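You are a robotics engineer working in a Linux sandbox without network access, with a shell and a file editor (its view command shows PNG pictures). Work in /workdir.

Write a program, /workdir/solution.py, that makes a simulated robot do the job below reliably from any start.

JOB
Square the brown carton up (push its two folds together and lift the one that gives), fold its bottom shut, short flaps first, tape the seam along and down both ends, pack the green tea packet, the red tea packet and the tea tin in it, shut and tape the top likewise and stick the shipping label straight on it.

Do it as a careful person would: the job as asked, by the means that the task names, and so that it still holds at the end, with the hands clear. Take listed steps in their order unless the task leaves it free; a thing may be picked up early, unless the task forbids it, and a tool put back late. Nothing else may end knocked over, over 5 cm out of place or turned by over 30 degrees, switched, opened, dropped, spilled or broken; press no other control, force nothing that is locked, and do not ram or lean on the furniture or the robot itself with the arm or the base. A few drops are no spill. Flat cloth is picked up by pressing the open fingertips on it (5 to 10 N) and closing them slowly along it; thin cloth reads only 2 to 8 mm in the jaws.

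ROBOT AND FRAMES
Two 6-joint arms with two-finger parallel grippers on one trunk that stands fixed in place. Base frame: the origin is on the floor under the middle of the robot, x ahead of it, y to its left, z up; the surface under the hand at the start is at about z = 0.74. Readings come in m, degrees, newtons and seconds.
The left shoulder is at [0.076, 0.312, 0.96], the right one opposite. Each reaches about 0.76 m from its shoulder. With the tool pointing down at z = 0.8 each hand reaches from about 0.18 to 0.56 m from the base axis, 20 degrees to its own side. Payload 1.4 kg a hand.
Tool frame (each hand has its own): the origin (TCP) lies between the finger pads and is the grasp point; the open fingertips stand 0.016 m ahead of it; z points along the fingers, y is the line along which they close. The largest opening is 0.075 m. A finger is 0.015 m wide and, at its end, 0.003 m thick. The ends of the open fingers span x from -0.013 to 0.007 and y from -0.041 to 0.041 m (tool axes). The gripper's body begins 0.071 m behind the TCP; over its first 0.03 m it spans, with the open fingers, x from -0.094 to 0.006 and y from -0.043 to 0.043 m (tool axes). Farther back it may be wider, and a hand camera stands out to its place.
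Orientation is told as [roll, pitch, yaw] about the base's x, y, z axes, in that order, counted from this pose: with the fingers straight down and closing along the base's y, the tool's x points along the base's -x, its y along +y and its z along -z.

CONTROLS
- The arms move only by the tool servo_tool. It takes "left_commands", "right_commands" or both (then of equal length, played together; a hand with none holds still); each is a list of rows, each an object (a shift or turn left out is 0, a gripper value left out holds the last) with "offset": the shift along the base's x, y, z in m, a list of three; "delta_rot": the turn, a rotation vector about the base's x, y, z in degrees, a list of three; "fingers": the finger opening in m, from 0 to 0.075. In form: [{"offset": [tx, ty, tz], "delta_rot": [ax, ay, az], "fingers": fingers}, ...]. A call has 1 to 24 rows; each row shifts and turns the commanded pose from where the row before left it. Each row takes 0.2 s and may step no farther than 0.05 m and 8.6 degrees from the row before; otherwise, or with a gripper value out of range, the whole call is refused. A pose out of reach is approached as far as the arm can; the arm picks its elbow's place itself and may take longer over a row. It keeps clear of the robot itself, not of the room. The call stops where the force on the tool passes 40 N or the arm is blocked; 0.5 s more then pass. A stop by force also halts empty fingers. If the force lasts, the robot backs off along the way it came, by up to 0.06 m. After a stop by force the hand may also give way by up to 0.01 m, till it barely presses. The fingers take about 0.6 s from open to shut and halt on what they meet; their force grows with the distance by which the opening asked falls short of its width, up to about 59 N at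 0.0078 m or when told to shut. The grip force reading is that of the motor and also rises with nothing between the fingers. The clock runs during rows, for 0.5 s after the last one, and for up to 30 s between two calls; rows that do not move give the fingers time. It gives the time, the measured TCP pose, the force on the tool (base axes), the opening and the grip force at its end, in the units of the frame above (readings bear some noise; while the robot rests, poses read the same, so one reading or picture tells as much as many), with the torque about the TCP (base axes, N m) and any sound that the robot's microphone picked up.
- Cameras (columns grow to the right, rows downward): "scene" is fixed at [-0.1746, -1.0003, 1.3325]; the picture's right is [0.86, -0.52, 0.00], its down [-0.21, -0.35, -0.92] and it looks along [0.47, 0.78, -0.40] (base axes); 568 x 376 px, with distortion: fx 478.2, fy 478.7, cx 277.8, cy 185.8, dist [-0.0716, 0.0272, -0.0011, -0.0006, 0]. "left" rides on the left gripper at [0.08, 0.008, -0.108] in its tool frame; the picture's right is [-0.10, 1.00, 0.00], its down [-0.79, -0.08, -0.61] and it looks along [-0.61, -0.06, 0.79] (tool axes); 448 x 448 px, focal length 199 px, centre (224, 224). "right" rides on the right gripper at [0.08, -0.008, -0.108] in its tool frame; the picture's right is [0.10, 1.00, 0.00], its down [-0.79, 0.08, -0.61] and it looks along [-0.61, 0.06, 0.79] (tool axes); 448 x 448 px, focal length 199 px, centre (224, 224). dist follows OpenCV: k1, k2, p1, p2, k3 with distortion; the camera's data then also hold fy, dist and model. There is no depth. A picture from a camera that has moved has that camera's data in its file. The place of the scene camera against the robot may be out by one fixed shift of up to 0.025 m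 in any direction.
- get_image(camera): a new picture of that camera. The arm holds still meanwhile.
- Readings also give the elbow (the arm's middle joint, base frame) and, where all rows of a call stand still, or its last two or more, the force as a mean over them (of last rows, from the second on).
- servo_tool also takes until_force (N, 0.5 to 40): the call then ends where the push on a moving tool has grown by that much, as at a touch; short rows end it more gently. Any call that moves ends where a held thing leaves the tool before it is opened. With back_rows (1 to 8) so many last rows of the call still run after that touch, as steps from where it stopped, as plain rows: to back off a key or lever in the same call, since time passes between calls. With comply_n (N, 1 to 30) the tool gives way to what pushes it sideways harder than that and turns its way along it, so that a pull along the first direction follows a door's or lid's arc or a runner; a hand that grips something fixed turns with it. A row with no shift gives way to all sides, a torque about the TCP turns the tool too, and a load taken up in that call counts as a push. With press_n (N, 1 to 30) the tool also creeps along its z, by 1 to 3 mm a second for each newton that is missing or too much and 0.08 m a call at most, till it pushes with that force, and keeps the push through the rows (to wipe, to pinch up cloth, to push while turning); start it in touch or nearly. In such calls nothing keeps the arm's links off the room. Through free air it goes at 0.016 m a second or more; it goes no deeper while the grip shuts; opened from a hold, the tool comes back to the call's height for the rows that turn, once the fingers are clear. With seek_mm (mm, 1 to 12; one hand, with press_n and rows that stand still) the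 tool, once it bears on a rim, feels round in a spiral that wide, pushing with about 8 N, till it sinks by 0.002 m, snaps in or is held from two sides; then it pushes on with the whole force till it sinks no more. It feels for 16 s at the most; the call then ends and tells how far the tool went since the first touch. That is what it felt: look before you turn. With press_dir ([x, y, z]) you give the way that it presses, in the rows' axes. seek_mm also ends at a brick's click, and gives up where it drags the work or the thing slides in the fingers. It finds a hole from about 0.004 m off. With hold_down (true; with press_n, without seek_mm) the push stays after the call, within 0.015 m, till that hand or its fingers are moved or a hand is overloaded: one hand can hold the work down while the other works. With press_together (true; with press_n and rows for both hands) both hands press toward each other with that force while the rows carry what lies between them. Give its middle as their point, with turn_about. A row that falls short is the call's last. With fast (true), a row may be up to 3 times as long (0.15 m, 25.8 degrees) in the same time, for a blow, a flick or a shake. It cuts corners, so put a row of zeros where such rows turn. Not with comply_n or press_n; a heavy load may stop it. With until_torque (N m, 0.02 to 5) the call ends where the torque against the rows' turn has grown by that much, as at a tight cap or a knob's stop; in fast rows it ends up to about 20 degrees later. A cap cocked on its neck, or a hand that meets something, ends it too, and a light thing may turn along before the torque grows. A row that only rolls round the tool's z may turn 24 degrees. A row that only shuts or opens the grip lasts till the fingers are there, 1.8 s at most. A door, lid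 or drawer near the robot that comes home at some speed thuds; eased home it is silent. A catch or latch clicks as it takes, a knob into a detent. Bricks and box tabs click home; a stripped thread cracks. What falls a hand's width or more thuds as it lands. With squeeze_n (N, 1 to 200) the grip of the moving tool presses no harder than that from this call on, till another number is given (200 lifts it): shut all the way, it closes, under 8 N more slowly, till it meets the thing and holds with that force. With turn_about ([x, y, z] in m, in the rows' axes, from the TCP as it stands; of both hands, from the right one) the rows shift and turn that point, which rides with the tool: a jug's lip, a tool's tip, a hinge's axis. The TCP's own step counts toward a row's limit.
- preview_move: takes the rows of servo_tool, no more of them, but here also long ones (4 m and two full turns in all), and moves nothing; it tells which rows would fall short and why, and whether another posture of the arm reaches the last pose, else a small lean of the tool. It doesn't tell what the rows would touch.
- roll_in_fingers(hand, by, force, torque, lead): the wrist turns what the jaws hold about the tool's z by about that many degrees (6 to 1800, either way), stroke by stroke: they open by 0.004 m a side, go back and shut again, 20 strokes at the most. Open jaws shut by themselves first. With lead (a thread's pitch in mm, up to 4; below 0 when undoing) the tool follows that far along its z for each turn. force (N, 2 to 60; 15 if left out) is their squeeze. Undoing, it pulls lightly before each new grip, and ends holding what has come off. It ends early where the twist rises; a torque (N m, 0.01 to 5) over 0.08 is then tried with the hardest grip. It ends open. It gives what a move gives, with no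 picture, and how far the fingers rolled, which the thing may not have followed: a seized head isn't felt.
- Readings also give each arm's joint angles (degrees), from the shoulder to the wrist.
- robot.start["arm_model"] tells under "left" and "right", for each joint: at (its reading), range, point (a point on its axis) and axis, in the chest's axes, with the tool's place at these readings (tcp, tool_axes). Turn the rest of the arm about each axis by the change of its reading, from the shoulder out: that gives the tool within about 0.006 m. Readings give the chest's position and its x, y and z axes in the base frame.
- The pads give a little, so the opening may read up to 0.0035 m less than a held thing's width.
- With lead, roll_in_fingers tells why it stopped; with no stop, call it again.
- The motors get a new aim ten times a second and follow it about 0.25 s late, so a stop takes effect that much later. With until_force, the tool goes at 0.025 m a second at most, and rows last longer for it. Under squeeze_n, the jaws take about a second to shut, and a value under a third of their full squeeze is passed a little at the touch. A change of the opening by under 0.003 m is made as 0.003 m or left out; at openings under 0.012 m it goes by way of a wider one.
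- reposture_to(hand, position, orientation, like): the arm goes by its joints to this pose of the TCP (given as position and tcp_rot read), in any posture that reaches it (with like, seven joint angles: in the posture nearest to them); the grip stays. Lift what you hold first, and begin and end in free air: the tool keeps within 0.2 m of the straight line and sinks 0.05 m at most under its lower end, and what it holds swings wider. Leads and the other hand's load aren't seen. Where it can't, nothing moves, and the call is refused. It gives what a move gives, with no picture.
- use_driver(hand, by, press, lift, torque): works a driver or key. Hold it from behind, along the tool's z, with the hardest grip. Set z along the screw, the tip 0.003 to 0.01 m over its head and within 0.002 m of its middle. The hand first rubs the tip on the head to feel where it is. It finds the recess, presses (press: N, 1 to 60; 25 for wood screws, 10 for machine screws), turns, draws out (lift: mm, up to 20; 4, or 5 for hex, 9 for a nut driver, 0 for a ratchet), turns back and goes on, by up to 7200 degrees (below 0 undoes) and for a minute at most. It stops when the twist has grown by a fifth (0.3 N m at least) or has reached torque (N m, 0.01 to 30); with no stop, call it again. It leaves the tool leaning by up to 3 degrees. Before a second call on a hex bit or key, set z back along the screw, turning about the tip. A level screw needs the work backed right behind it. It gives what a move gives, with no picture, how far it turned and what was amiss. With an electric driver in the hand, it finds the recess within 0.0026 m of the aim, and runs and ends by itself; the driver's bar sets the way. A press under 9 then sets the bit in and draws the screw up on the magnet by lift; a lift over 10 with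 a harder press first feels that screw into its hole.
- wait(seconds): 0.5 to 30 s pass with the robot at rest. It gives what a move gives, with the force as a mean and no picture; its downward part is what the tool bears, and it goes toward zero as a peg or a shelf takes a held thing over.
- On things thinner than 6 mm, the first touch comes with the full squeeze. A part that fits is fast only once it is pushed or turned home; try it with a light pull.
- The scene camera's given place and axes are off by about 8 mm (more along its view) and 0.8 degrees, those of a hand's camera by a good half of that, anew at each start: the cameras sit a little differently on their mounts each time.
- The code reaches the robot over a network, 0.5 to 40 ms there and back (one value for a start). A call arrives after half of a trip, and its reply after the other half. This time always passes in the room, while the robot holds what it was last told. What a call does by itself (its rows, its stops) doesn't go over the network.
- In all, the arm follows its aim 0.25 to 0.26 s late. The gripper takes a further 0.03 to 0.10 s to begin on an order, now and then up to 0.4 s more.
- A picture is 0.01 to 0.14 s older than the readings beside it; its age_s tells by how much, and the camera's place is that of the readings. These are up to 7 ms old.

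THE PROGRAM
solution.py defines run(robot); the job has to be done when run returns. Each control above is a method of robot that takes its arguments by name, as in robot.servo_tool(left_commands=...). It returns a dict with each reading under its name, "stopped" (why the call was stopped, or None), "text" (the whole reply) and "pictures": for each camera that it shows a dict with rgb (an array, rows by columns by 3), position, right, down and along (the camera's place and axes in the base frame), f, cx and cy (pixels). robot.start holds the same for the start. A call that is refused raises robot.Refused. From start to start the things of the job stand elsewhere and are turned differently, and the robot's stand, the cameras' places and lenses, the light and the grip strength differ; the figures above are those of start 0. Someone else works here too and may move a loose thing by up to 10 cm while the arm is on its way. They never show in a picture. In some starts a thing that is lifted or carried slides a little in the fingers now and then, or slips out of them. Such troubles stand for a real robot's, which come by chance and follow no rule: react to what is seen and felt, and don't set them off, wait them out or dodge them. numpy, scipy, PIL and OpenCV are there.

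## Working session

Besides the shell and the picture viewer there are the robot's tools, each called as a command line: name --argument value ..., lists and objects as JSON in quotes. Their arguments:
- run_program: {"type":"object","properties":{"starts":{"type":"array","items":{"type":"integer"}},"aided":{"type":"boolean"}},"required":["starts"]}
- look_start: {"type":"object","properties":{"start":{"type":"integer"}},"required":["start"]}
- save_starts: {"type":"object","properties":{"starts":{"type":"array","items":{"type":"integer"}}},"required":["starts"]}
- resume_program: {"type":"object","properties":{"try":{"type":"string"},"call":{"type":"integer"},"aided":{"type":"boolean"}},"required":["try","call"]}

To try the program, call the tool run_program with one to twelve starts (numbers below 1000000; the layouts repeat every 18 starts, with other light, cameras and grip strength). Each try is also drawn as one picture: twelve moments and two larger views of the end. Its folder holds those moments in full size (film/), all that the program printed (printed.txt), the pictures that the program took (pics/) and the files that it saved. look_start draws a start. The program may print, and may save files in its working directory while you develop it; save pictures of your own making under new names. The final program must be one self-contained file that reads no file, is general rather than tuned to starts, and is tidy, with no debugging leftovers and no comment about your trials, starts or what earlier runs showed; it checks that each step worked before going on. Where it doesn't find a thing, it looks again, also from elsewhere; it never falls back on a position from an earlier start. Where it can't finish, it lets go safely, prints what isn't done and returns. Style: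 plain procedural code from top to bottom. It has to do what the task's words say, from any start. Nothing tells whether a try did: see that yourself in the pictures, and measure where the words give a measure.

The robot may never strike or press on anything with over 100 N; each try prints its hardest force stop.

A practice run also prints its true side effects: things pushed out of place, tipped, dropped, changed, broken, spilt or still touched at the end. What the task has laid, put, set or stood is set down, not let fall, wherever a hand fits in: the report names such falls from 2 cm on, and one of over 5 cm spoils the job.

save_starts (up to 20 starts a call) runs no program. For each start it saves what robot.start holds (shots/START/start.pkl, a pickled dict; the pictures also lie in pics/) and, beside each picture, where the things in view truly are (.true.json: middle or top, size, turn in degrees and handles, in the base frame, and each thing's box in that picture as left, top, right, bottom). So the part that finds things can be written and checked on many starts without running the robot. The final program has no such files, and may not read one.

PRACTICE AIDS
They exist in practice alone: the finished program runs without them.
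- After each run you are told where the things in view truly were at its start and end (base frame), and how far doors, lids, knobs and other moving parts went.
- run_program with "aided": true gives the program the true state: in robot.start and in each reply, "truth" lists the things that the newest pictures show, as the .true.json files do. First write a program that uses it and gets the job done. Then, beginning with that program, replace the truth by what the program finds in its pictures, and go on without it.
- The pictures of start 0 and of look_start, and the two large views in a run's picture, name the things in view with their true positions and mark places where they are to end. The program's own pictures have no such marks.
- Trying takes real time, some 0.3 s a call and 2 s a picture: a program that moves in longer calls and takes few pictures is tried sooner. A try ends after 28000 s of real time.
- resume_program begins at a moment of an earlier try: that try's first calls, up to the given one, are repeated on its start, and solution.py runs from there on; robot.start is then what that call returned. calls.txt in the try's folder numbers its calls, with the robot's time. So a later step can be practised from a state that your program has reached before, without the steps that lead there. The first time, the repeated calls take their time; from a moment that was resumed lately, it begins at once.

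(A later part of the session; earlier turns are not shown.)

```bash
cd /workdir/runs/003_start0; ls . pics film; cut -c1-400 printed.txt; cat calls.txt | cut -c1-200; python3 -c "
import cv2,glob,numpy as np
fs=sorted(glob.glob('pics/*.png'))
print(fs)
"
```

```text
.:
calls.txt
film
film.png
pics
printed.txt
solution.py

film:
00_0s.png
01_0s.png
02_5s.png
03_5s.png
04_11s.png
05_11s.png
06_11s.png
07_11s.png
08_16s.png
09_16s.png
10_16s.png
11_16s.png

pics:
000_left.json
000_left.png
000_right.json
000_right.png
000_scene.json
000_scene.png
005_right.json
005_right.png
007_right.json
007_right.png
009_right.json
009_right.png
012_right.json
012_right.png
013_scene.json
013_scene.png
015_left.json
015_left.png
017_left.json
017_left.png
018_scene.json
018_scene.png
/workdir/runs/003_start0 ['.link', 'solution.py', 'printed.txt', 'pics'] True ['Refused', '__class__', '__delattr__', '__dict__', '__dir__', '__doc__', '__eq__', '__firstlineno__', '__format__', '__ge__', '__getattr__', '__getattribute__', '__getstate__', '__gt__', '__hash__', '__init__', '__init_subclass__', '__le__', '__lt__', '__module__', '__ne__', '__new__', '__reduce__', '__reduce_ex__', '__
['brown carton', 'tea packet', 'brown carton inside', 'tea packet', 'tea tin', 'shipping label', 'brown carton left bottom flap', 'brown carton front bottom flap', 'brown carton left wall', 'brown carton back bottom flap', 'brown carton left top flap', 'brown carton back wall', 'brown carton right bottom flap', 'brown carton front top flap', 'brown carton right wall', 'brown carton back top flap']
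right [ 0.4  -0.2   0.95] [0, 0, 0] -> [0.4007, -0.2, 0.95] [0.0, -0.6, -1.0] [-4.1, -0.8, -0.4] None [] 1.74
t: 1.3
left_position: [0.2458, 0.4744, 1.0207]
left_tcp_rot: [0.5, 0.0, 0.6]
left_contact_force: [0.4, 0.7, 0.4]
left_wrist_torque: [0.01, 0.02, 0.0]
left_finger_gap: 0.0751
left_gripper_force: 0.0
left_joint angles: [-37.0, 3.9, 0.0, 91.3, 84.5, 90.4, -36.4]
left_elbow: [0.09, 0.3231, 1.2229]
right_position: [0.4007, -0.2, 0.95]
right_tcp_rot: [0.0, -0.6, -1.0]
right_contact_force: [-4.1, -0.8, -0.4]
right_wrist_torque: [0.04, -0.03, -0.02]
right_finger_gap: 0.0751
right_gripper_force: 0.1
right_joint angles: [14.5, 27.7, 0.0, 76.8, 75.0, 90.2, 15.5]
right_elbow: [0.1981, -0.264, 1.1941]
right joints allow a turn about the tool's z of: [100.0, -140.0]
chest position: [0.0, -0.0002, 0.9599]
chest axes: [[1.0, 0.0, 0.0], [0.0, 1.0, 0.0], [0.0, 0.0, 1.0]]
dict_keys(['stopped', 'text', 't', 'left_position', 'left_tcp_rot', 'left_contact_force', 'left_wrist_torque', 'left_finger_gap', 'left_gripper_force', 'left_joint angles', 'left_elbow', 'right_position', 'right_tcp_rot', 'right_contact_force', 'right_wrist_torque', 'right_finger_gap', 'right_gripper_force', 'right_joint angles', 'right_elbow', "right joints allow a turn about the tool's z of", 'c
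right [ 0.45 -0.2   0.95] [0, -100, 0] -> [0.4467, -0.1994, 0.9471] [175.1, -87.6, -175.0] [0.3, -0.2, 3.4] None [] 3.92
right [ 0.55 -0.2   0.9 ] [0, -100, 0] -> [0.4801, -0.2004, 0.9346] [-178.2, -87.4, 177.9] [-1.2, -0.2, 2.5] None [] 1.28
1.3915841579437256 dict_keys(['stopped', 'text', 'taken', 'truth', 'pictures']) taken
right [ 0.4  -0.2   0.98] [0, -30, 0] -> [0.3423, -0.1989, 1.021] [0.1, -25.9, 0.2] [-2.9, -1.7, -1.7] None [] 2.6
right [ 0.42 -0.55  0.92] [0, -30, -30] -> [0.3485, -0.5474, 0.9578] [-0.4, -22.6, -30.6] [-3.0, 2.4, -0.4] None [] 2.57
[{"name": "brown carton", "centre": [0.43, -0.141, 0.742], "size": [0.21, 0.101, 0.004], "yaw": -91.0, "tilt": 0, "foot_top_z": [0.74, 0.743]}, {"name": "tea packet", "centre": [0.379, 0.246, 0.768], "size": [0.052, 0.095, 0.04], "yaw": -91.0, "tilt": 0, "foot_top_z": [0.748, 0.788]}, {"name": "brown carton inside", "top": [0.385, -0.141, 0.818], "size": [0.198, 0.138], "yaw": -91.0}, {"name": "te
right [ 0.46 -0.6   0.86] [0, -30, -30] -> [0.3876, -0.5963, 0.8992] [-0.2, -22.2, -30.7] [-2.3, 3.1, -0.7] None [] 1.08
left [0.45  0.165 0.95 ] [0, -30, 0] -> [0.4435, 0.1683, 0.948] [0.0, -28.5, -1.4] [-2.9, 1.5, -1.2] None [] 3.25
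left [0.46  0.165 0.84 ] [0, -90, 0] -> [0.4564, 0.1659, 0.849] [1.5, -81.4, -1.9] [-0.5, 0.2, 3.5] None [] 3.43
[{"name": "tea packet", "centre": [0.379, 0.246, 0.768], "size": [0.052, 0.095, 0.04], "yaw": -91.0, "tilt": 0, "foot_top_z": [0.748, 0.788]}, {"name": "brown carton inside", "top": [0.385, -0.141, 0.818], "size": [0.198, 0.138], "yaw": -91.0}, {"name": "tea packet", "centre": [0.376, 0.084, 0.768], "size": [0.052, 0.095, 0.04], "yaw": -91.0, "tilt": 0, "foot_top_z": [0.748, 0.788]}, {"name": "tea
1 1.3 s servo_tool
2 4.5 s servo_tool
3 5.5 s servo_tool
4 5.5 s get_image
5 7.8 s servo_tool
6 7.8 s get_image
7 10.1 s servo_tool
8 10.1 s get_image
9 11.3 s servo_tool
10 11.3 s get_image
11 11.3 s get_image
12 13.8 s servo_tool
13 13.8 s get_image
14 16.0 s servo_tool
15 16.0 s get_image
16 16.0 s get_image
['pics/000_left.png', 'pics/000_right.png', 'pics/000_scene.png', 'pics/005_right.png', 'pics/007_right.png', 'pics/009_right.png', 'pics/012_right.png', 'pics/013_scene.png', 'pics/015_left.png', 'pics/017_left.png', 'pics/018_scene.png']
```

View /workdir/runs/003_start0/film.png

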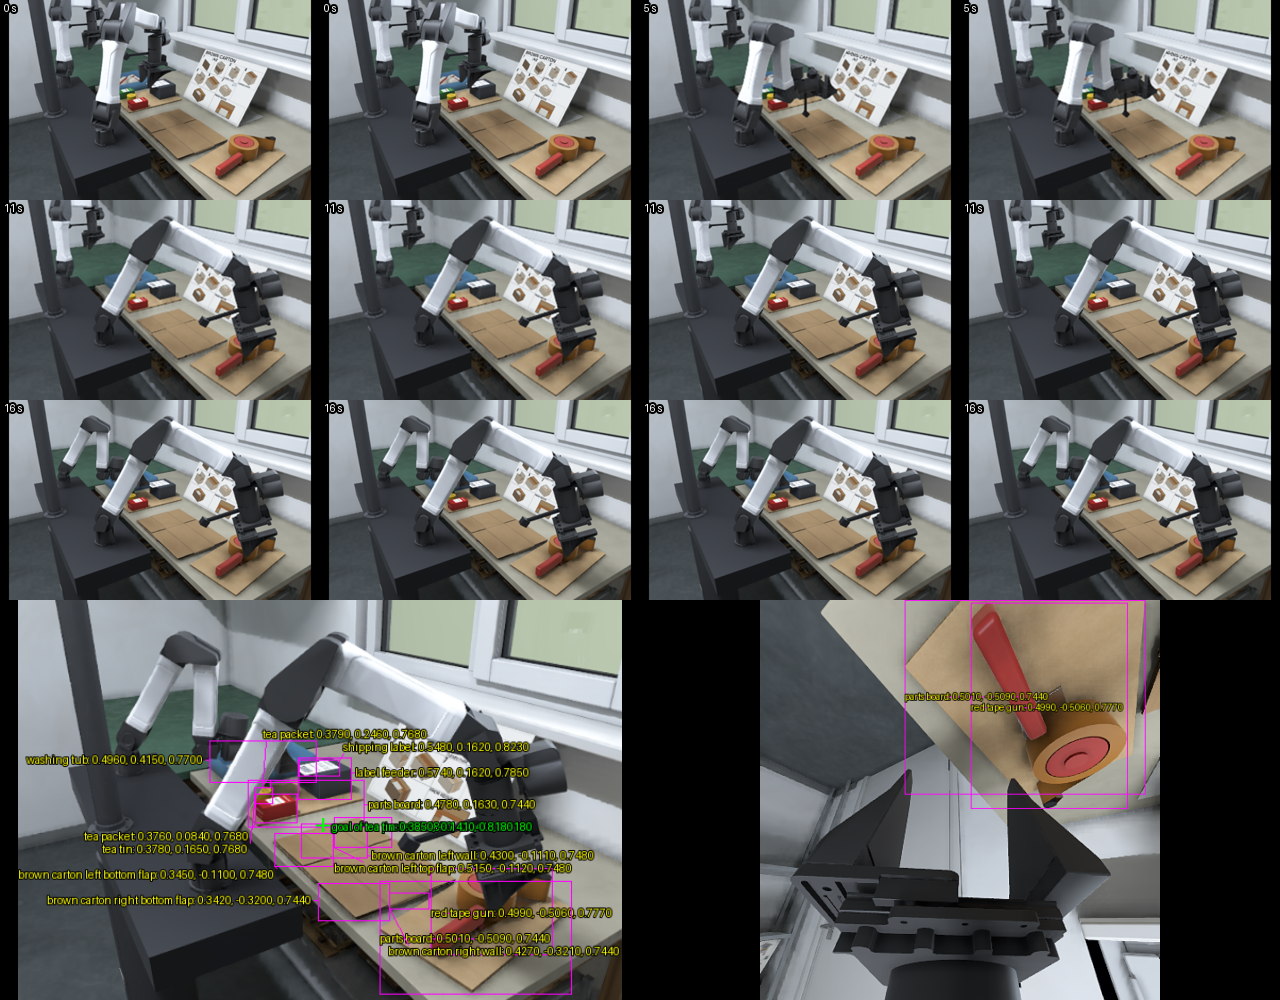

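```bash
cd /workdir/runs/003_start0; python3 -c "
import cv2,glob,numpy as np
a=[cv2.imread('pics/'+f) for f in ['005_right.png','012_right.png','015_left.png','017_left.png']]
a=[cv2.resize(x[:330],None,fx=1.7,fy=1.7,interpolation=cv2.INTER_CUBIC) for x in a]
cv2.imwrite('/workdir/pics/a.png',np.vstack([np.hstack(a[:2]),np.hstack(a[2:])]))
import pickle
s=pickle.load(open('/workdir/shots/1/start.pkl','rb'))['pictures']['scene']['rgb'][100:320,330:568,::-1]
cv2.imwrite('/workdir/pics/b.png',cv2.resize(s,None,fx=4,fy=4,interpolation=cv2.INTER_CUBIC))
"
```

```text
(no output)
```

View /workdir/pics/a.png

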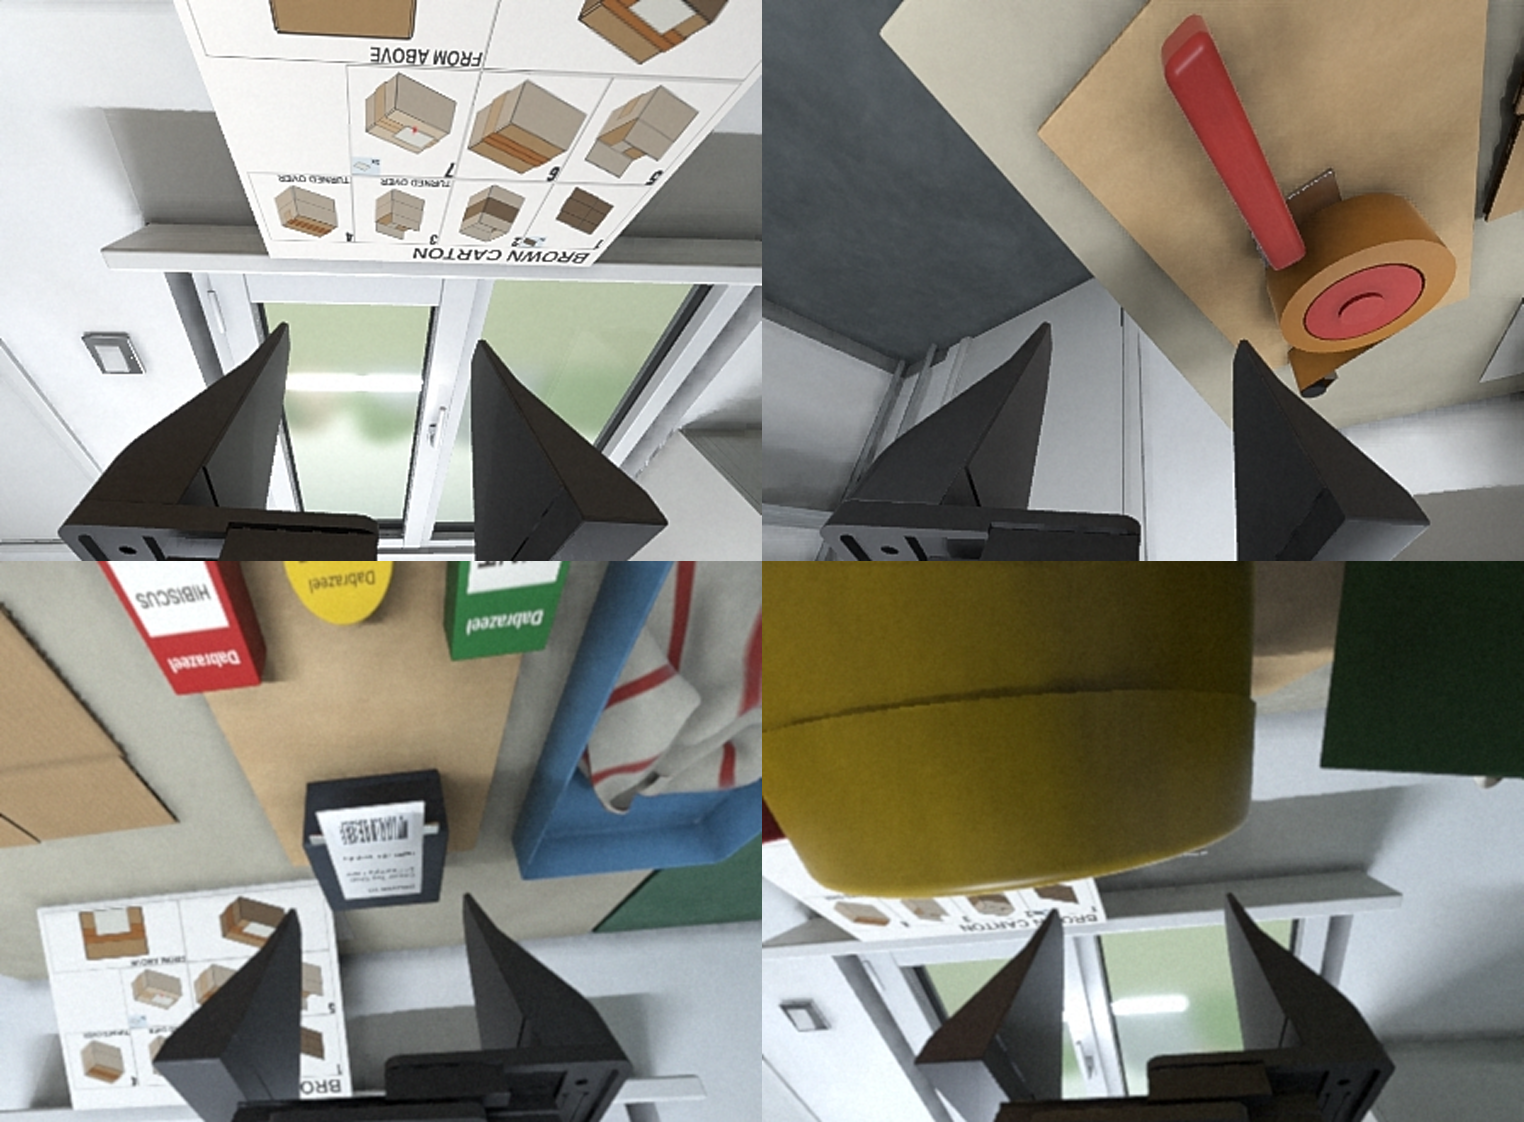

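View /workdir/pics/b.png

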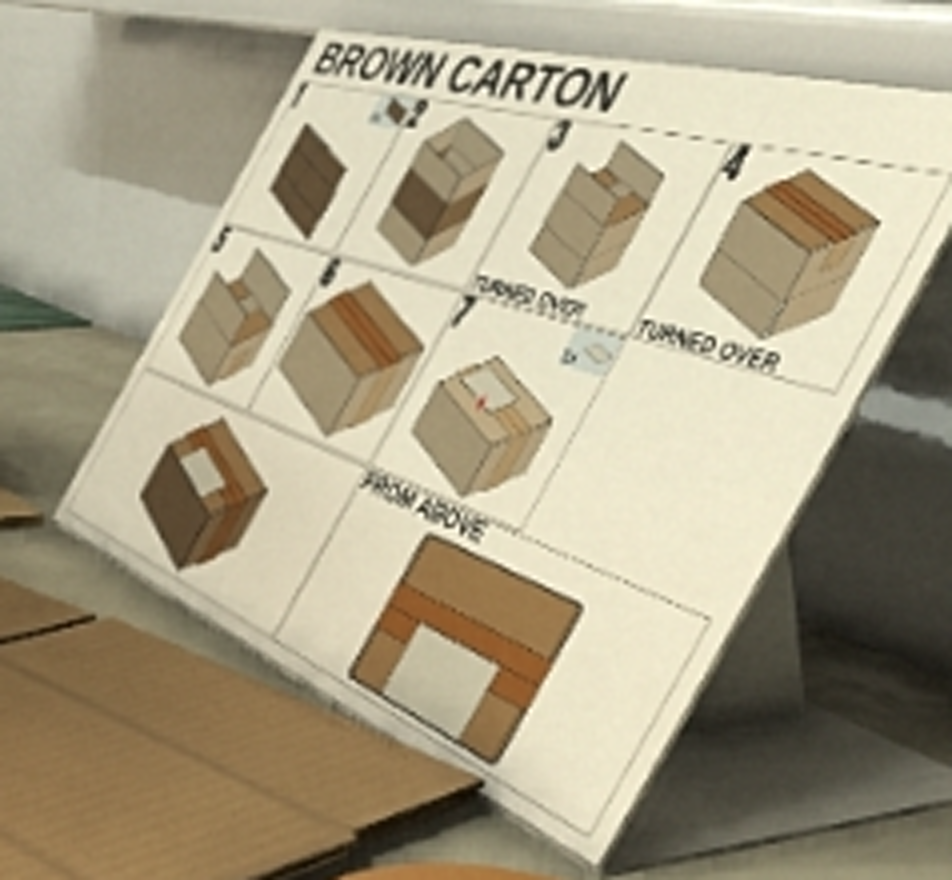

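```bash
mkdir -p /workdir/dev; cd /workdir/dev; cat > kin.py <<'EOF'
import numpy as np
from scipy.spatial.transform import Rotation as Rot
R0=np.diag([-1.,1,-1])
def rot(rpy): return Rot.from_euler('xyz',rpy,degrees=True).as_matrix()@R0
def rpy_of(R): return Rot.from_matrix(R@R0).as_euler('xyz',degrees=True)
def rv(v): return Rot.from_rotvec(np.asarray(v,float),degrees=True).as_matrix()
def unit(v):
    v=np.asarray(v,float); return v/np.linalg.norm(v)
def frame(z,x=None,y=None):
    z=unit(z)
    if x is not None:
        x=np.asarray(x,float); x=unit(x-z*(x@z)); y=np.cross(z,x)
    else:
        y=np.asarray(y,float); y=unit(y-z*(y@z)); x=np.cross(y,z)
    return np.column_stack([x,y,z])
BASE={'left':np.array([0.06,0.3,0.96]),'right':np.array([0.06,-0.3,0.96])}
L1,L2,L3,L4,CR,SH=0.264,0.2522,0.0706,0.1697,0.044,0.02
A2=13.77
LO=np.array([-148,-88,2,-88,2,-118.]); HI=np.array([173,118,175,88,178,118.])
def ik(h,p,R):
    """angles: yaw (ccw), shoulder, elbow, wrist pitch, wrist yaw, roll"""
    W=p-L4*R[:,2]-CR*R[:,0]-BASE[h]
    a=np.arctan2(W[1],W[0]); e=np.array([np.cos(a),np.sin(a),0]); n=np.array([-np.sin(a),np.cos(a),0])
    z=R[:,2]; s=np.arcsin(np.clip(z@n,-1,1))
    th=np.arctan2(z@e,z[2])%(2*np.pi)
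    d=np.array([np.sin(th),np.cos(th)])
    P=np.array([W@e-SH,W[2]])-L3*d
    r=np.linalg.norm(P); c=(r*r-L1*L1-L2*L2)/(2*L1*L2)
    if abs(c)>1: return None
    b=np.arccos(c)
    q2=np.arctan2(P[0],P[1])-np.arctan2(L2*np.sin(b),L1+L2*np.cos(b))
    q3=np.degrees(b)+A2
    q4=np.degrees(th)-np.degrees(q2)-q3
    x0=np.cos(th)*e-np.sin(th)*np.array([0,0,1.])
    q6=np.degrees(np.arctan2(np.cross(x0,R[:,0])@z,x0@R[:,0]))
    return np.array([np.degrees(a),np.degrees(q2),q3,q4,90+np.degrees(s),q6])
def margin(h,p,R):
    q=ik(h,np.asarray(p,float),R)
    if q is None: return -99
    lo=LO.copy(); lo[2]=25
    return float(min((q-lo).min(),(HI-q).min()))
if __name__=='__main__':
    import pickle
    for i in (0,3,8):
        s=pickle.load(open(f'../shots/{i}/start.pkl','rb'))
        for h in BASE:
            print(ik(h,np.array(s[h+'_position']),rot(s[h+'_tcp_rot'])).round(1),s[h+'_joint angles'])
    m=s['arm_model']['left'];P=np.array(m['point']);print(m['at'],np.linalg.norm(np.diff(P,axis=0),axis=1))
    u=P[3]-P[2];v=P[4]-P[3];print(np.degrees(np.arccos(u@v/np.linalg.norm(u)/np.linalg.norm(v))), np.degrees(np.arctan2(np.hypot(*u[:2]),u[2])))
    z=np.array(m['tool_axes'][2]);print((P[5]-P[4])@z,(np.array(m['tcp'])-P[5])@z,(np.array(m['tcp'])-P[6])@np.array(m['tool_axes']).T)
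EOF
python3 kin.py
```

```text
[37.   3.9 91.3 84.5 90.4 36.4] [-37.0, 3.9, 0.0, 91.3, 84.5, 90.4, -36.4]
[32.2 17.7 87.4 74.5 89.9 31.6] [32.2, 17.7, 0.0, 87.5, 74.4, 90.1, 31.6]
[-31.3  16.2  89.4  74.   89.6 -30.8] [31.3, 16.2, 0.0, 89.4, 73.9, 89.6, 30.8]
[17.8 15.7 90.1 73.8 90.3 17.3] [17.8, 15.7, 0.0, 90.1, 73.8, 89.7, 17.3]
[-29.   12.7  82.8  84.   89.6 -28.4] [29.1, 12.8, 0.0, 82.9, 84.0, 89.6, 28.5]
[42.8 15.3 78.7 85.5 89.6 42.3] [42.8, 15.2, 0.0, 78.8, 85.5, 90.4, 42.3]
[29.06, 12.76, 0.0, 82.85, 83.95, 89.61, 28.47] [0.04553186 0.         0.26401443 0.25228995 0.08386328 0.0529899 ]
69.08782855864628 12.754373287388749
0.07400331000000002 0.16633607 [ 4.3958700e-02 -8.8440000e-05  1.3104336e-01]
```

```bash
cd /workdir/dev; sed -i 's/0.264,0.2522,0.0706,0.1697/0.264,0.2523,0.074,0.1663/' kin.py; cat > lib.py <<'EOF'
import numpy as np, cv2, time, json, pickle
from kin import *
np.set_printoptions(precision=4,suppress=True,linewidth=200)
class S: pass
G=S()
def init(robot):
    G.robot=robot; G.last=robot.start; G.truth={}; G.log=open('log.txt','w',buffering=1); G.n=0
    take(robot.start)
    G.cmd={h:pose(h) for h in ('left','right')}
def log(*a): print(*a,file=G.log)
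def take(r):
    if 'left_position' in r: G.last=r
    for t in r.get('truth') or []:
        G.truth[t['name'].replace('brown carton ','')+(str(t.get('size',[0])[0]) if 0 else '')]=t
    return r
def pose(h): return np.array(G.last[h+'_position']),rot(G.last[h+'_tcp_rot'])
def force(h): return np.array(G.last[h+'_contact_force'])
def state(h):
    r=G.last
    return f"{h[0]} p={r[h+'_position']} r={r[h+'_tcp_rot']} F={r[h+'_contact_force']} g={r[h+'_finger_gap']}/{r[h+'_gripper_force']}"
def servo(**kw):
    r=take(G.robot.servo_tool(**kw)); G.n+=1
    return r
def rows_for(start,pts,ns):
    rows=[];p0,R0_=start
    for (p,R,g),n in zip(pts,ns):
        d=(p-p0)/n; w=Rot.from_matrix(R@R0_.T).as_rotvec(degrees=True)/n
        for k in range(n):
            row=dict(offset=d.tolist(),delta_rot=w.tolist())
            if g is not None: row['fingers']=float(g)
            rows.append(row)
        p0,R0_=p,R
    return rows
def move(left=None,right=None,v=0.035,w=8,tag='',**kw):
    """each hand: list of (p,R,g) waypoints (None keeps)"""
    P={h:x if isinstance(x,list) else [x] for h,x in (('left',left),('right',right)) if x is not None}
    m=max(len(x) for x in P.values()); ns=[1]*m
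    for h in P:
        cur=G.cmd[h]; out=[]
        for i in range(m):
            x=P[h][min(i,len(P[h])-1)]
            p=cur[0] if x[0] is None else np.array(x[0],float); R=cur[1] if len(x)<2 or x[1] is None else x[1]
            g=x[2] if len(x)>2 else None
            a=np.degrees(Rot.from_matrix(R@cur[1].T).magnitude())
            ns[i]=max(ns[i],int(np.ceil(max(np.linalg.norm(p-cur[0])/v,a/w)-1e-6)))
            if margin(h,p,R)<0: log('  !! out of range',h,p,rpy_of(R),ik(h,p,R))
            out.append((p,R,g)); cur=(p,R)
        P[h]=out
    rows={h:rows_for(G.cmd[h],P[h],ns) for h in P}
    N=sum(ns)
    for i in range(0,N,24):
        r=servo(**{h+'_commands':rows[h][i:i+24] for h in P},**kw)
        if r['stopped']: break
    for h in P:
        G.cmd[h]=P[h][-1][:2] if not r['stopped'] else pose(h)
        log(f"[{G.n}] {tag} t={r['t']} cmd={P[h][-1][0]}",state(h),r['stopped'] or '',extra(r))
    return r
def extra(r):
    return ' | '.join(l for l in r['text'].split('\n') if not l.startswith(('t:','left_','right_','chest','left joints','right joints')))
def pic(cam):
    r=take(G.robot.get_image(camera=cam)); G.n+=1
    log(f'[{G.n}] pic',cam)
    return r['pictures'][cam]
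def carton():
    T=G.truth
    return ' '.join(f"{''.join(w[0] for w in k.split())}={T[k]['now']:.0f}" for k in T if 'now' in T[k])
EOF
cd ..; cat > solution.py <<'EOF'
import sys; sys.path.insert(0,'/workdir/dev')
from lib import *
def run(robot):
    init(robot)
    D=rot([0,0,0])
    move(right=([0.40,-0.22,0.90],D))
    for k in range(3):
        move(right=([0.40,-0.22,0.80],D,0.0))
        move(right=([0.40,-0.22,0.90],D))
    move(right=([0.40,-0.22,0.78],D))
    for k in range(3): move(right=(None,None))
    for z in (0.775,0.77,0.765,0.76,0.755,0.75,0.745,0.74): move(right=([0.40,-0.22,z],D))
    for k in range(3): move(right=(None,None))
    move(right=([0.40,-0.22,0.80],D))
    move(right=([0.40,-0.22,0.74],D),until_force=5,v=0.01)
    move(right=([0.40,-0.22,0.90],D,0.075))
    # gun
    move(right=([0.45,-0.50,0.93],D)); pic('right')
    move(right=([0.56,-0.49,0.85],D)); pic('right')
    move(right=([0.62,-0.49,0.83],rot([0,-10,0]))); pic('right')
    move(right=([0.58,-0.49,0.90],rot([0,-10,0])))
    move(right=([0.58,-0.47,0.84],rot([0,0,-80]))); pic('right')
    move(right=([0.46,-0.50,0.86],rot([0,0,-80]))); pic('right')
    move(right=([0.46,-0.50,0.90],rot([0,0,0])))
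    move(right=([0.46,-0.55,0.86],rot([0,0,80]))); pic('right')
    move(right=([0.56,-0.53,0.84],rot([0,0,80]))); pic('right')
    move(right=([0.50,-0.3,0.95],rot([0,-70,0])))
    move(right=([0.58,-0.2,0.95],rot([0,-70,0]))); pic('right')
EOF
```

```text
(no output)
```

run_program --starts '[0]' --aided true

```text
start 0: the program ran to its end; ended at 45 s after 44 calls; force stops 1, the hardest at 41 N; side effects: none; picture: runs/004_start0/film.png
truly, at the start (base frame, m): brown carton middle [0.43, -0.141, 0.742], turned -91.0 degrees; tea packet middle [0.379, 0.246, 0.768], turned -91.0 degrees; brown carton inside top [0.385, -0.141, 0.818], turned -91.0 degrees; tea packet middle [0.376, 0.084, 0.768], turned -91.0 degrees; tea tin middle [0.378, 0.165, 0.768], turned -91.0 degrees; shipping label middle [0.548, 0.162, 0.823], turned -91.0 degrees; brown carton left bottom flap middle [0.345, -0.11, 0.748], turned to 0.0 degrees (shut 90.0, open 0.0); brown carton front bottom flap middle [0.341, -0.14, 0.742], turned to 0.0 degrees (shut 90.0, open 0.0); brown carton left wall middle [0.43, -0.111, 0.748], turned to 2.0 degrees (shut 90.0, open 0.0); brown carton back bottom flap middle [0.339, -0.29, 0.751], turned to 0.0 degrees (shut 90.0, open 0.0); brown carton left top flap middle [0.515, -0.112, 0.748], turned to 0.0 degrees (shut 90.0, open 0.0); brown carton back wall middle [0.427, -0.291, 0.751], turned to 178.0 degrees (shut 90.0, open 0.0); brown carton right bottom flap middle [0.342, -0.32, 0.744], turned to -0.0 degrees (shut 90.0, open 0.0); brown carton front top flap middle [0.519, -0.143, 0.742], turned to 0.0 degrees (shut 90.0, open 0.0); brown carton right wall middle [0.427, -0.321, 0.744], turned to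 2.0 degrees (shut 90.0, open 0.0); brown carton back top flap middle [0.516, -0.292, 0.751], turned to 0.0 degrees (shut 90.0, open 0.0)
truly, at the end (base frame, m): brown carton middle [0.43, -0.141, 0.742], turned -91.0 degrees; tea packet middle [0.379, 0.246, 0.768], turned -91.0 degrees; brown carton inside top [0.385, -0.14, 0.818], turned -91.0 degrees; tea packet middle [0.376, 0.084, 0.768], turned -91.0 degrees; tea tin middle [0.378, 0.165, 0.768], turned -91.0 degrees; shipping label middle [0.548, 0.162, 0.823], turned -91.0 degrees; brown carton back top flap middle [0.516, -0.292, 0.751], turned to 0.0 degrees (shut 90.0, open 0.0); brown carton back wall middle [0.427, -0.291, 0.751], turned to 178.0 degrees (shut 90.0, open 0.0); brown carton front top flap middle [0.518, -0.142, 0.742], turned to 0.1 degrees (shut 90.0, open 0.0); brown carton left top flap middle [0.515, -0.112, 0.748], turned to 0.0 degrees (shut 90.0, open 0.0); brown carton left wall middle [0.43, -0.111, 0.748], turned to 2.0 degrees (shut 90.0, open 0.0); brown carton right top flap middle [0.512, -0.322, 0.744], turned to -0.0 degrees (shut 90.0, open 0.0); brown carton right wall middle [0.427, -0.321, 0.744], turned to 2.0 degrees (shut 90.0, open 0.0); brown carton back bottom flap middle [0.338, -0.289, 0.751], turned to 0.0 degrees (shut 90.0, open 0.0); brown carton front bottom flap middle [0.341, -0.14, 0.742], turned to 0.2 degrees (shut 90.0, open 0.0); brown carton left bottom flap middle [0.345, -0.109, 0.748], turned to 0.0 degrees (shut 90.0, open 0.0)
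truly, parts that move: brown carton left bottom flap turns from 90 (shut) to 0 (open) degrees: 0 at the start, 0 to 0 on the way, 0 at the end; brown carton front bottom flap turns from 90 (shut) to 0 (open) degrees: 0 at the start, 0 to 0.2 on the way, 0.2 at the end; brown carton left wall turns from 90 (shut) to 0 (open) degrees: 2 at the start, 2 to 2 on the way, 2 at the end; brown carton back bottom flap turns from 90 (shut) to 0 (open) degrees: 0 at the start, 0 to 0 on the way, 0 at the end; brown carton left top flap turns from 90 (shut) to 0 (open) degrees: 0 at the start, 0 to 0 on the way, 0 at the end; brown carton back wall turns from 90 (shut) to 0 (open) degrees: 178 at the start, 178 to 178 on the way, 178 at the end; brown carton right bottom flap turns from 90 (shut) to 0 (open) degrees: -0 at the start, -0 to 0.1 on the way, 0.1 at the end; brown carton front top flap turns from 90 (shut) to 0 (open) degrees: 0 at the start, 0 to 0.1 on the way, 0.1 at the end
```

```bash
cd /workdir; cat > dev/mont.py <<'EOF'
import sys,cv2,glob,numpy as np,os
# mont.py run pattern [cols] [scale] [x0 y0 x1 y1] ; pattern may be comma list of indexes
run=sorted(glob.glob(f'/workdir/runs/{sys.argv[1]}*'))[-1]
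fs=[]
for pat in sys.argv[2].split(','):
    fs+=sorted(glob.glob(f'{run}/{pat}' if '/' in pat or pat.endswith('g') else f'{run}/pics/{pat}*.png'))
cols=int(sys.argv[3]) if len(sys.argv)>3 else 3
sc=float(sys.argv[4]) if len(sys.argv)>4 else 1
ims=[]
for f in fs:
    im=cv2.imread(f)
    if len(sys.argv)>5:
        x0,y0,x1,y1=map(int,sys.argv[5:9]); im=im[y0:y1,x0:x1]
    im=cv2.resize(im,None,fx=sc,fy=sc,interpolation=cv2.INTER_CUBIC if sc>1 else cv2.INTER_AREA)
    cv2.putText(im,os.path.basename(f)[:-4],(3,14),0,0.5,(0,255,255),1)
    ims.append(im)
H=max(i.shape[0] for i in ims);W=max(i.shape[1] for i in ims)
rows=(len(ims)+cols-1)//cols
M=np.zeros((rows*H,cols*W,3),np.uint8)
for k,i in enumerate(ims): M[k//cols*H:k//cols*H+i.shape[0],k%cols*W:k%cols*W+i.shape[1]]=i
cv2.imwrite('/workdir/pics/a.png',M); print(len(ims),M.shape)
EOF
cut -c1-260 runs/004_start0/log.txt; ls runs/004_start0/pics/*.png | xargs -n1 basename | tr '\n' ' '; python3 dev/mont.py 004 '0[1-9]*right' 3 1.2 0 0 448 320
```

```text
[1]  t=1.5 cmd=[ 0.4  -0.22  0.9 ] r p=[0.3964, -0.2201, 0.8993] r=[-0.3, 0.3, -0.9] F=[-4.2, -0.6, 0.2] g=0.0751/0.1  
[2]  t=2.6 cmd=[ 0.4  -0.22  0.8 ] r p=[0.3929, -0.2215, 0.8033] r=[-0.4, 1.0, -0.4] F=[0.0, -0.1, 1.5] g=0.0/44.9  
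[3]  t=3.9 cmd=[ 0.4  -0.22  0.9 ] r p=[0.401, -0.22, 0.8964] r=[-0.1, -0.6, -0.3] F=[0.4, 0.0, -1.9] g=0.0/45.0  
[4]  t=5.0 cmd=[ 0.4  -0.22  0.8 ] r p=[0.3959, -0.2218, 0.8002] r=[-0.5, 1.0, -0.3] F=[-0.7, 0.4, 2.3] g=0.0/45.0  
[5]  t=6.1 cmd=[ 0.4  -0.22  0.9 ] r p=[0.4048, -0.2202, 0.8938] r=[0.0, -1.3, -0.3] F=[1.3, 0.1, -1.0] g=0.0/45.4  
[6]  t=7.2 cmd=[ 0.4  -0.22  0.8 ] r p=[0.3956, -0.2214, 0.803] r=[-0.4, 0.9, -0.3] F=[0.1, 0.8, 2.1] g=0.0/45.7  
[7]  t=8.3 cmd=[ 0.4  -0.22  0.9 ] r p=[0.4027, -0.2205, 0.8949] r=[0.0, -1.1, -0.3] F=[1.1, 0.4, -1.0] g=0.0/45.5  
[8]  t=9.6 cmd=[ 0.4  -0.22  0.78] r p=[0.3934, -0.2201, 0.7821] r=[-0.4, 0.9, 0.0] F=[0.2, -0.6, 0.5] g=0.0/45.1  
[9]  t=10.3 cmd=[ 0.4  -0.22  0.78] r p=[0.3977, -0.2197, 0.7806] r=[-0.2, -0.1, -0.1] F=[-0.7, 0.2, 2.0] g=0.0/45.6  
[10]  t=11.1 cmd=[ 0.4  -0.22  0.78] r p=[0.3977, -0.2197, 0.7806] r=[-0.2, -0.1, -0.1] F=[-0.8, -0.5, 1.1] g=0.0/45.3  
[11]  t=11.8 cmd=[ 0.4  -0.22  0.78] r p=[0.3976, -0.2197, 0.7806] r=[-0.2, -0.1, -0.1] F=[-1.0, -0.5, 1.6] g=0.0/45.6  
[12]  t=12.5 cmd=[ 0.4   -0.22   0.775] r p=[0.3981, -0.2197, 0.7752] r=[-0.2, 0.0, -0.1] F=[-0.7, -0.7, 1.3] g=0.0/45.3  
[13]  t=13.2 cmd=[ 0.4  -0.22  0.77] r p=[0.3987, -0.2202, 0.7707] r=[-0.2, 0.0, -0.2] F=[-1.2, 0.7, 1.5] g=0.0/45.3  
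[14]  t=13.9 cmd=[ 0.4   -0.22   0.765] r p=[0.3979, -0.2204, 0.7671] r=[-0.2, 0.0, -0.2] F=[0.3, -0.3, 3.8] g=0.0/45.3  
[15]  t=14.6 cmd=[ 0.4  -0.22  0.76] r p=[0.3981, -0.221, 0.7661] r=[0.0, 0.2, -0.2] F=[-2.0, -0.6, 13.5] g=0.0/45.2  
[16]  t=15.4 cmd=[ 0.4   -0.22   0.755] r p=[0.3975, -0.2204, 0.7649] r=[0.2, 0.6, -0.1] F=[-0.8, -1.8, 22.8] g=0.0/45.5  
[17]  t=16.1 cmd=[ 0.4  -0.22  0.75] r p=[0.3945, -0.2205, 0.7631] r=[0.2, 1.2, 0.0] F=[1.8, -1.4, 29.6] g=0.0/45.1  
[18]  t=16.8 cmd=[ 0.4   -0.22   0.745] r p=[0.3927, -0.221, 0.7597] r=[0.1, 1.8, 0.0] F=[1.9, -0.7, 31.4] g=0.0/45.6  
[19]  t=17.9 cmd=[ 0.4  -0.22  0.74] r p=[0.397, -0.2195, 0.7656] r=[0.6, 1.3, -0.1] F=[0.9, 0.4, 15.8] g=0.0004/0.5 stopped in row 1 (right hand): the force on the tool passed its limit at 41 N (the readings are from after the stop); the commanded pose is now
[20]  t=18.6 cmd=[ 0.397  -0.2195  0.7656] r p=[0.3968, -0.2196, 0.7656] r=[0.5, 1.4, -0.1] F=[0.9, -0.2, 16.3] g=0.0004/1.3  stops so far: 1, the hardest at 41 N
[21]  t=19.3 cmd=[ 0.397  -0.2195  0.7656] r p=[0.3968, -0.2196, 0.7656] r=[0.5, 1.4, -0.1] F=[1.1, -1.0, 16.9] g=0.0004/1.4  stops so far: 1, the hardest at 41 N
[22]  t=20.0 cmd=[ 0.397  -0.2195  0.7656] r p=[0.3968, -0.2196, 0.7656] r=[0.5, 1.4, -0.1] F=[1.2, -0.2, 16.7] g=0.0004/0.8  stops so far: 1, the hardest at 41 N
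[23]  t=20.7 cmd=[ 0.4  -0.22  0.8 ] r p=[0.3992, -0.2204, 0.7895] r=[0.2, 0.3, 0.0] F=[0.9, -0.3, -1.9] g=0.0/0.1  stops so far: 1, the hardest at 41 N
[24]  t=22.8 cmd=[ 0.4  -0.22  0.74] r p=[0.3955, -0.2211, 0.7679] r=[-0.2, 1.3, 0.1] F=[-2.4, -0.6, 0.8] g=0.0/0.0 stopped in row 4 (right hand): the force on the tool changed by as much as was asked; the commanded pose now lies on the row's line, as far alon
[25]  t=24.1 cmd=[ 0.4  -0.22  0.9 ] r p=[0.4039, -0.2175, 0.8974] r=[0.1, -1.4, 0.4] F=[0.1, 0.1, -2.2] g=0.0751/0.0  stops so far: 1, the hardest at 41 N
[26]  t=26.4 cmd=[ 0.45 -0.5   0.93] r p=[0.456, -0.5034, 0.9324] r=[-1.5, -1.9, -1.0] F=[-4.5, 2.0, -0.1] g=0.0751/0.0  stops so far: 1, the hardest at 41 N
[27] pic right
  !! out of range right [ 0.56 -0.49  0.85] [0. 0. 0.] None
[28]  t=27.3 cmd=[ 0.56 -0.49  0.85] r p=[0.4663, -0.5032, 0.9223] r=[-1.6, -2.1, 0.0] F=[3.7, -2.2, -0.3] g=0.0751/0.2  right hand out of reach, approached as far as the arm can: row 1 (row 1: joint 4 at its end (1 is at the shoulder); short by 0.025 m and 0.
[29] pic right
  !! out of range right [ 0.62 -0.49  0.83] [  0. -10.   0.] None
[30]  t=28.4 cmd=[ 0.62 -0.49  0.83] r p=[0.5165, -0.4999, 0.9046] r=[-1.2, -10.9, 0.6] F=[-5.8, 2.9, -0.3] g=0.0751/0.0  stops so far: 1, the hardest at 41 N
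[31] pic right
  !! out of range right [ 0.58 -0.49  0.9 ] [  0. -10.   0.] None
[32]  t=29.5 cmd=[ 0.58 -0.49  0.9 ] r p=[0.4846, -0.5028, 0.9704] r=[-1.4, -12.1, -0.3] F=[0.1, -0.7, -2.9] g=0.0751/0.0  stops so far: 1, the hardest at 41 N
  !! out of range right [ 0.58 -0.47  0.84] [  0.   0. -80.] None
[33]  t=32.2 cmd=[ 0.58 -0.47  0.84] r p=[0.4751, -0.478, 0.9121] r=[-0.9, -0.1, -78.1] F=[7.4, -3.6, 0.9] g=0.0751/0.0  stops so far: 1, the hardest at 41 N
[34] pic right
[35]  t=33.6 cmd=[ 0.46 -0.5   0.86] r p=[0.3549, -0.5082, 0.9333] r=[-1.3, 0.2, -80.9] F=[3.4, -2.4, 0.2] g=0.0751/0.0  stops so far: 1, the hardest at 41 N
[36] pic right
[37]  t=36.2 cmd=[ 0.46 -0.5   0.9 ] r p=[0.3581, -0.5095, 0.971] r=[-0.9, -0.7, -1.0] F=[4.0, -3.1, 1.5] g=0.0751/0.1  stops so far: 1, the hardest at 41 N
[38]  t=38.8 cmd=[ 0.46 -0.55  0.86] r p=[0.3542, -0.5578, 0.9304] r=[0.3, -0.8, 78.0] F=[3.9, -3.0, 0.2] g=0.0751/0.1  stops so far: 1, the hardest at 41 N
[39] pic right
  !! out of range right [ 0.56 -0.53  0.84] [ 0.  0. 80.] None
[40]  t=40.1 cmd=[ 0.56 -0.53  0.84] r p=[0.4583, -0.5406, 0.9145] r=[-1.1, -0.4, 80.5] F=[-1.5, 0.8, 0.4] g=0.0751/0.0  stops so far: 1, the hardest at 41 N
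[41] pic right
[42]  t=43.2 cmd=[ 0.5  -0.3   0.95] r p=[0.3924, -0.305, 1.0181] r=[-3.1, -68.9, 5.0] F=[0.9, 0.5, 1.1] g=0.0751/0.1  stops so far: 1, the hardest at 41 N
[43]  t=44.5 cmd=[ 0.58 -0.2   0.95] r p=[0.4759, -0.2096, 1.0203] r=[-1.7, -69.8, 2.3] F=[-2.2, -0.4, -0.2] g=0.0751/0.1  stops so far: 1, the hardest at 41 N
[44] pic right
000_left.png 000_right.png 000_scene.png 031_right.png 033_right.png 036_right.png 039_right.png 042_right.png 046_right.png 048_right.png 052_right.png 8 (1152, 1614, 3)
```

View /workdir/pics/a.png

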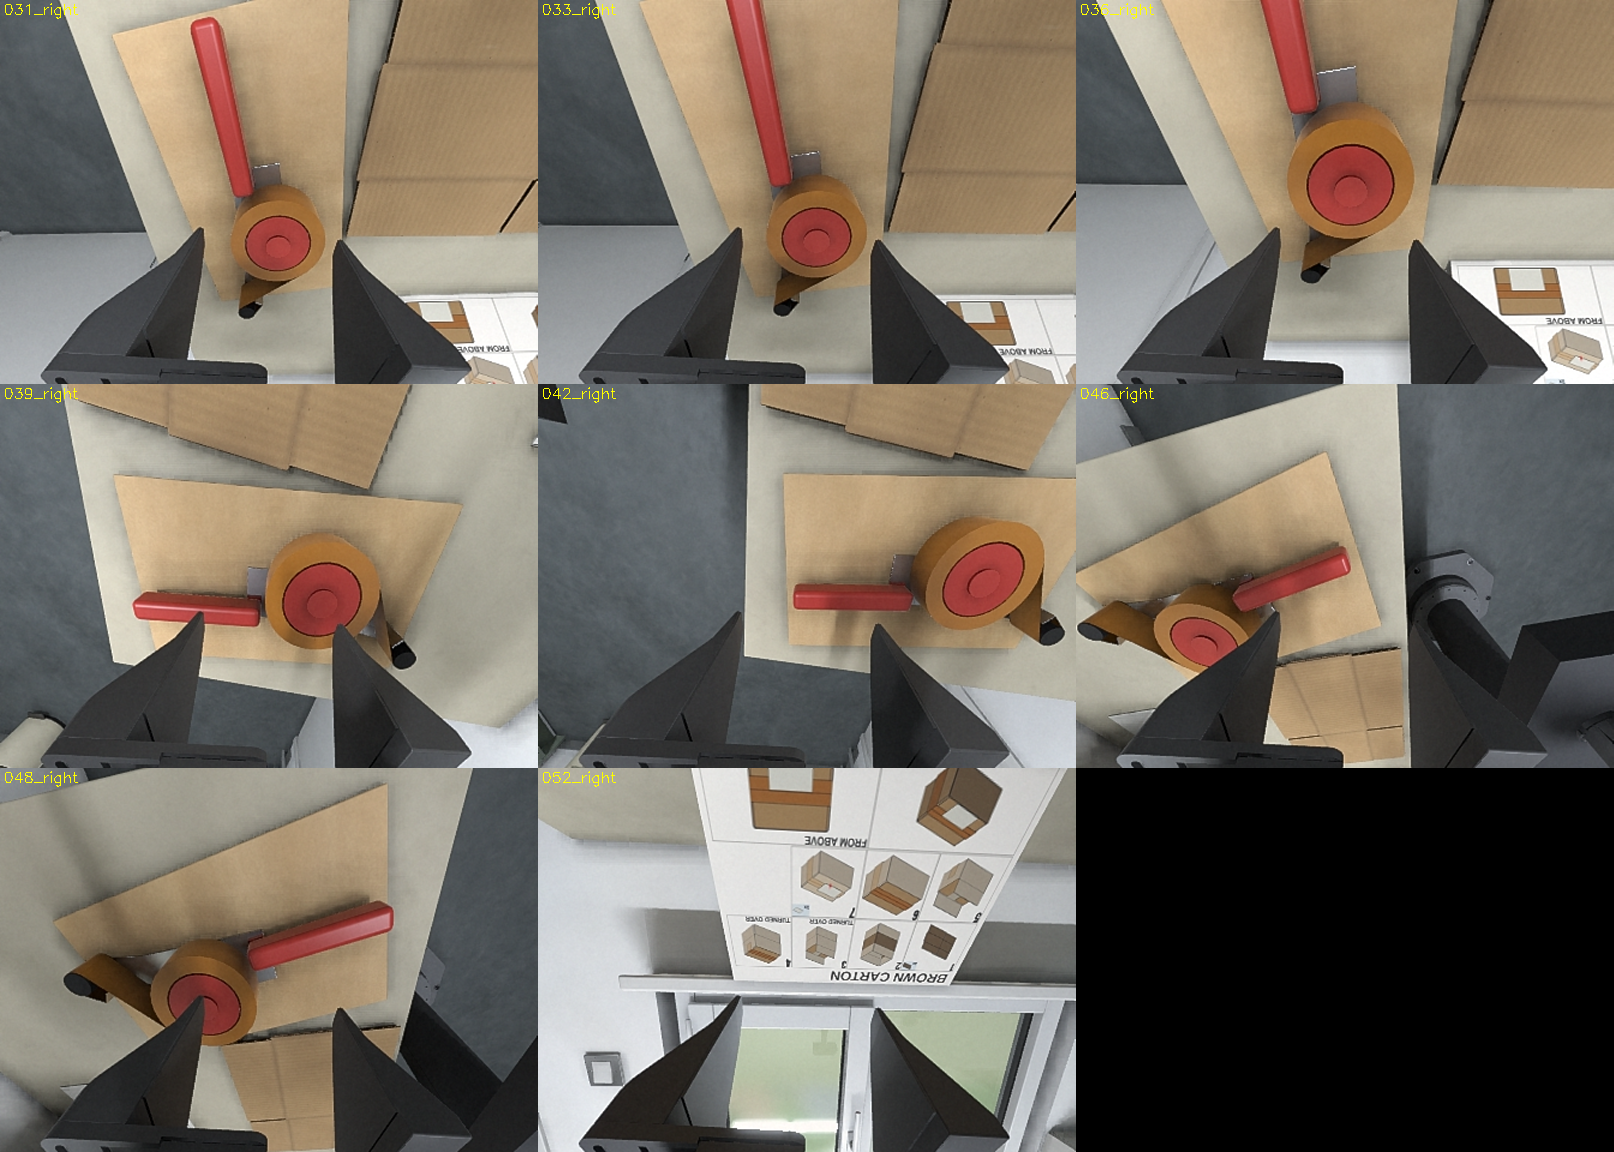

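```bash
cd /workdir; grep -E '^\[(19|24|28)\]' runs/004_start0/log.txt | cut -c120-; python3 -c "
import cv2,numpy as np
R='runs/004_start0/pics/'
def c(f,x,y,s=60): return cv2.resize(cv2.imread(f)[y-s:y+s,max(x-s,0):max(x-s,0)+2*s],None,fx=4,fy=4,interpolation=cv2.INTER_CUBIC)
a=[c(R+'036_right.png',210,200),c(R+'039_right.png',320,200),c(R+'042_right.png',388,180),c(R+'048_right.png',95,180),c('shots/12/pics/000_scene.png',460,290),c('shots/8/pics/000_scene.png',490,315)]
cv2.imwrite('pics/a.png',np.vstack([np.hstack(a[:3]),np.hstack(a[3:])]))
"
```

```text
opped in row 1 (right hand): the force on the tool passed its limit at 41 N (the readings are from after the stop); the commanded pose is now the measured one stops so far: 1, the hardest at 41 N | stopped in row 1 (right hand): the force on the tool passed its limit at 41 N (the readings are from after the stop); the commanded pose is now the measured one
pped in row 4 (right hand): the force on the tool changed by as much as was asked; the commanded pose now lies on the row's line, as far along as the tool got stops so far: 1, the hardest at 41 N | stopped in row 4 (right hand): the force on the tool changed by as much as was asked; the commanded pose now lies on the row's line, as far along as the tool got
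  right hand out of reach, approached as far as the arm can: row 1 (row 1: joint 4 at its end (1 is at the shoulder); short by 0.025 m and 0.0 degrees) | stops so far: 1, the hardest at 41 N
```

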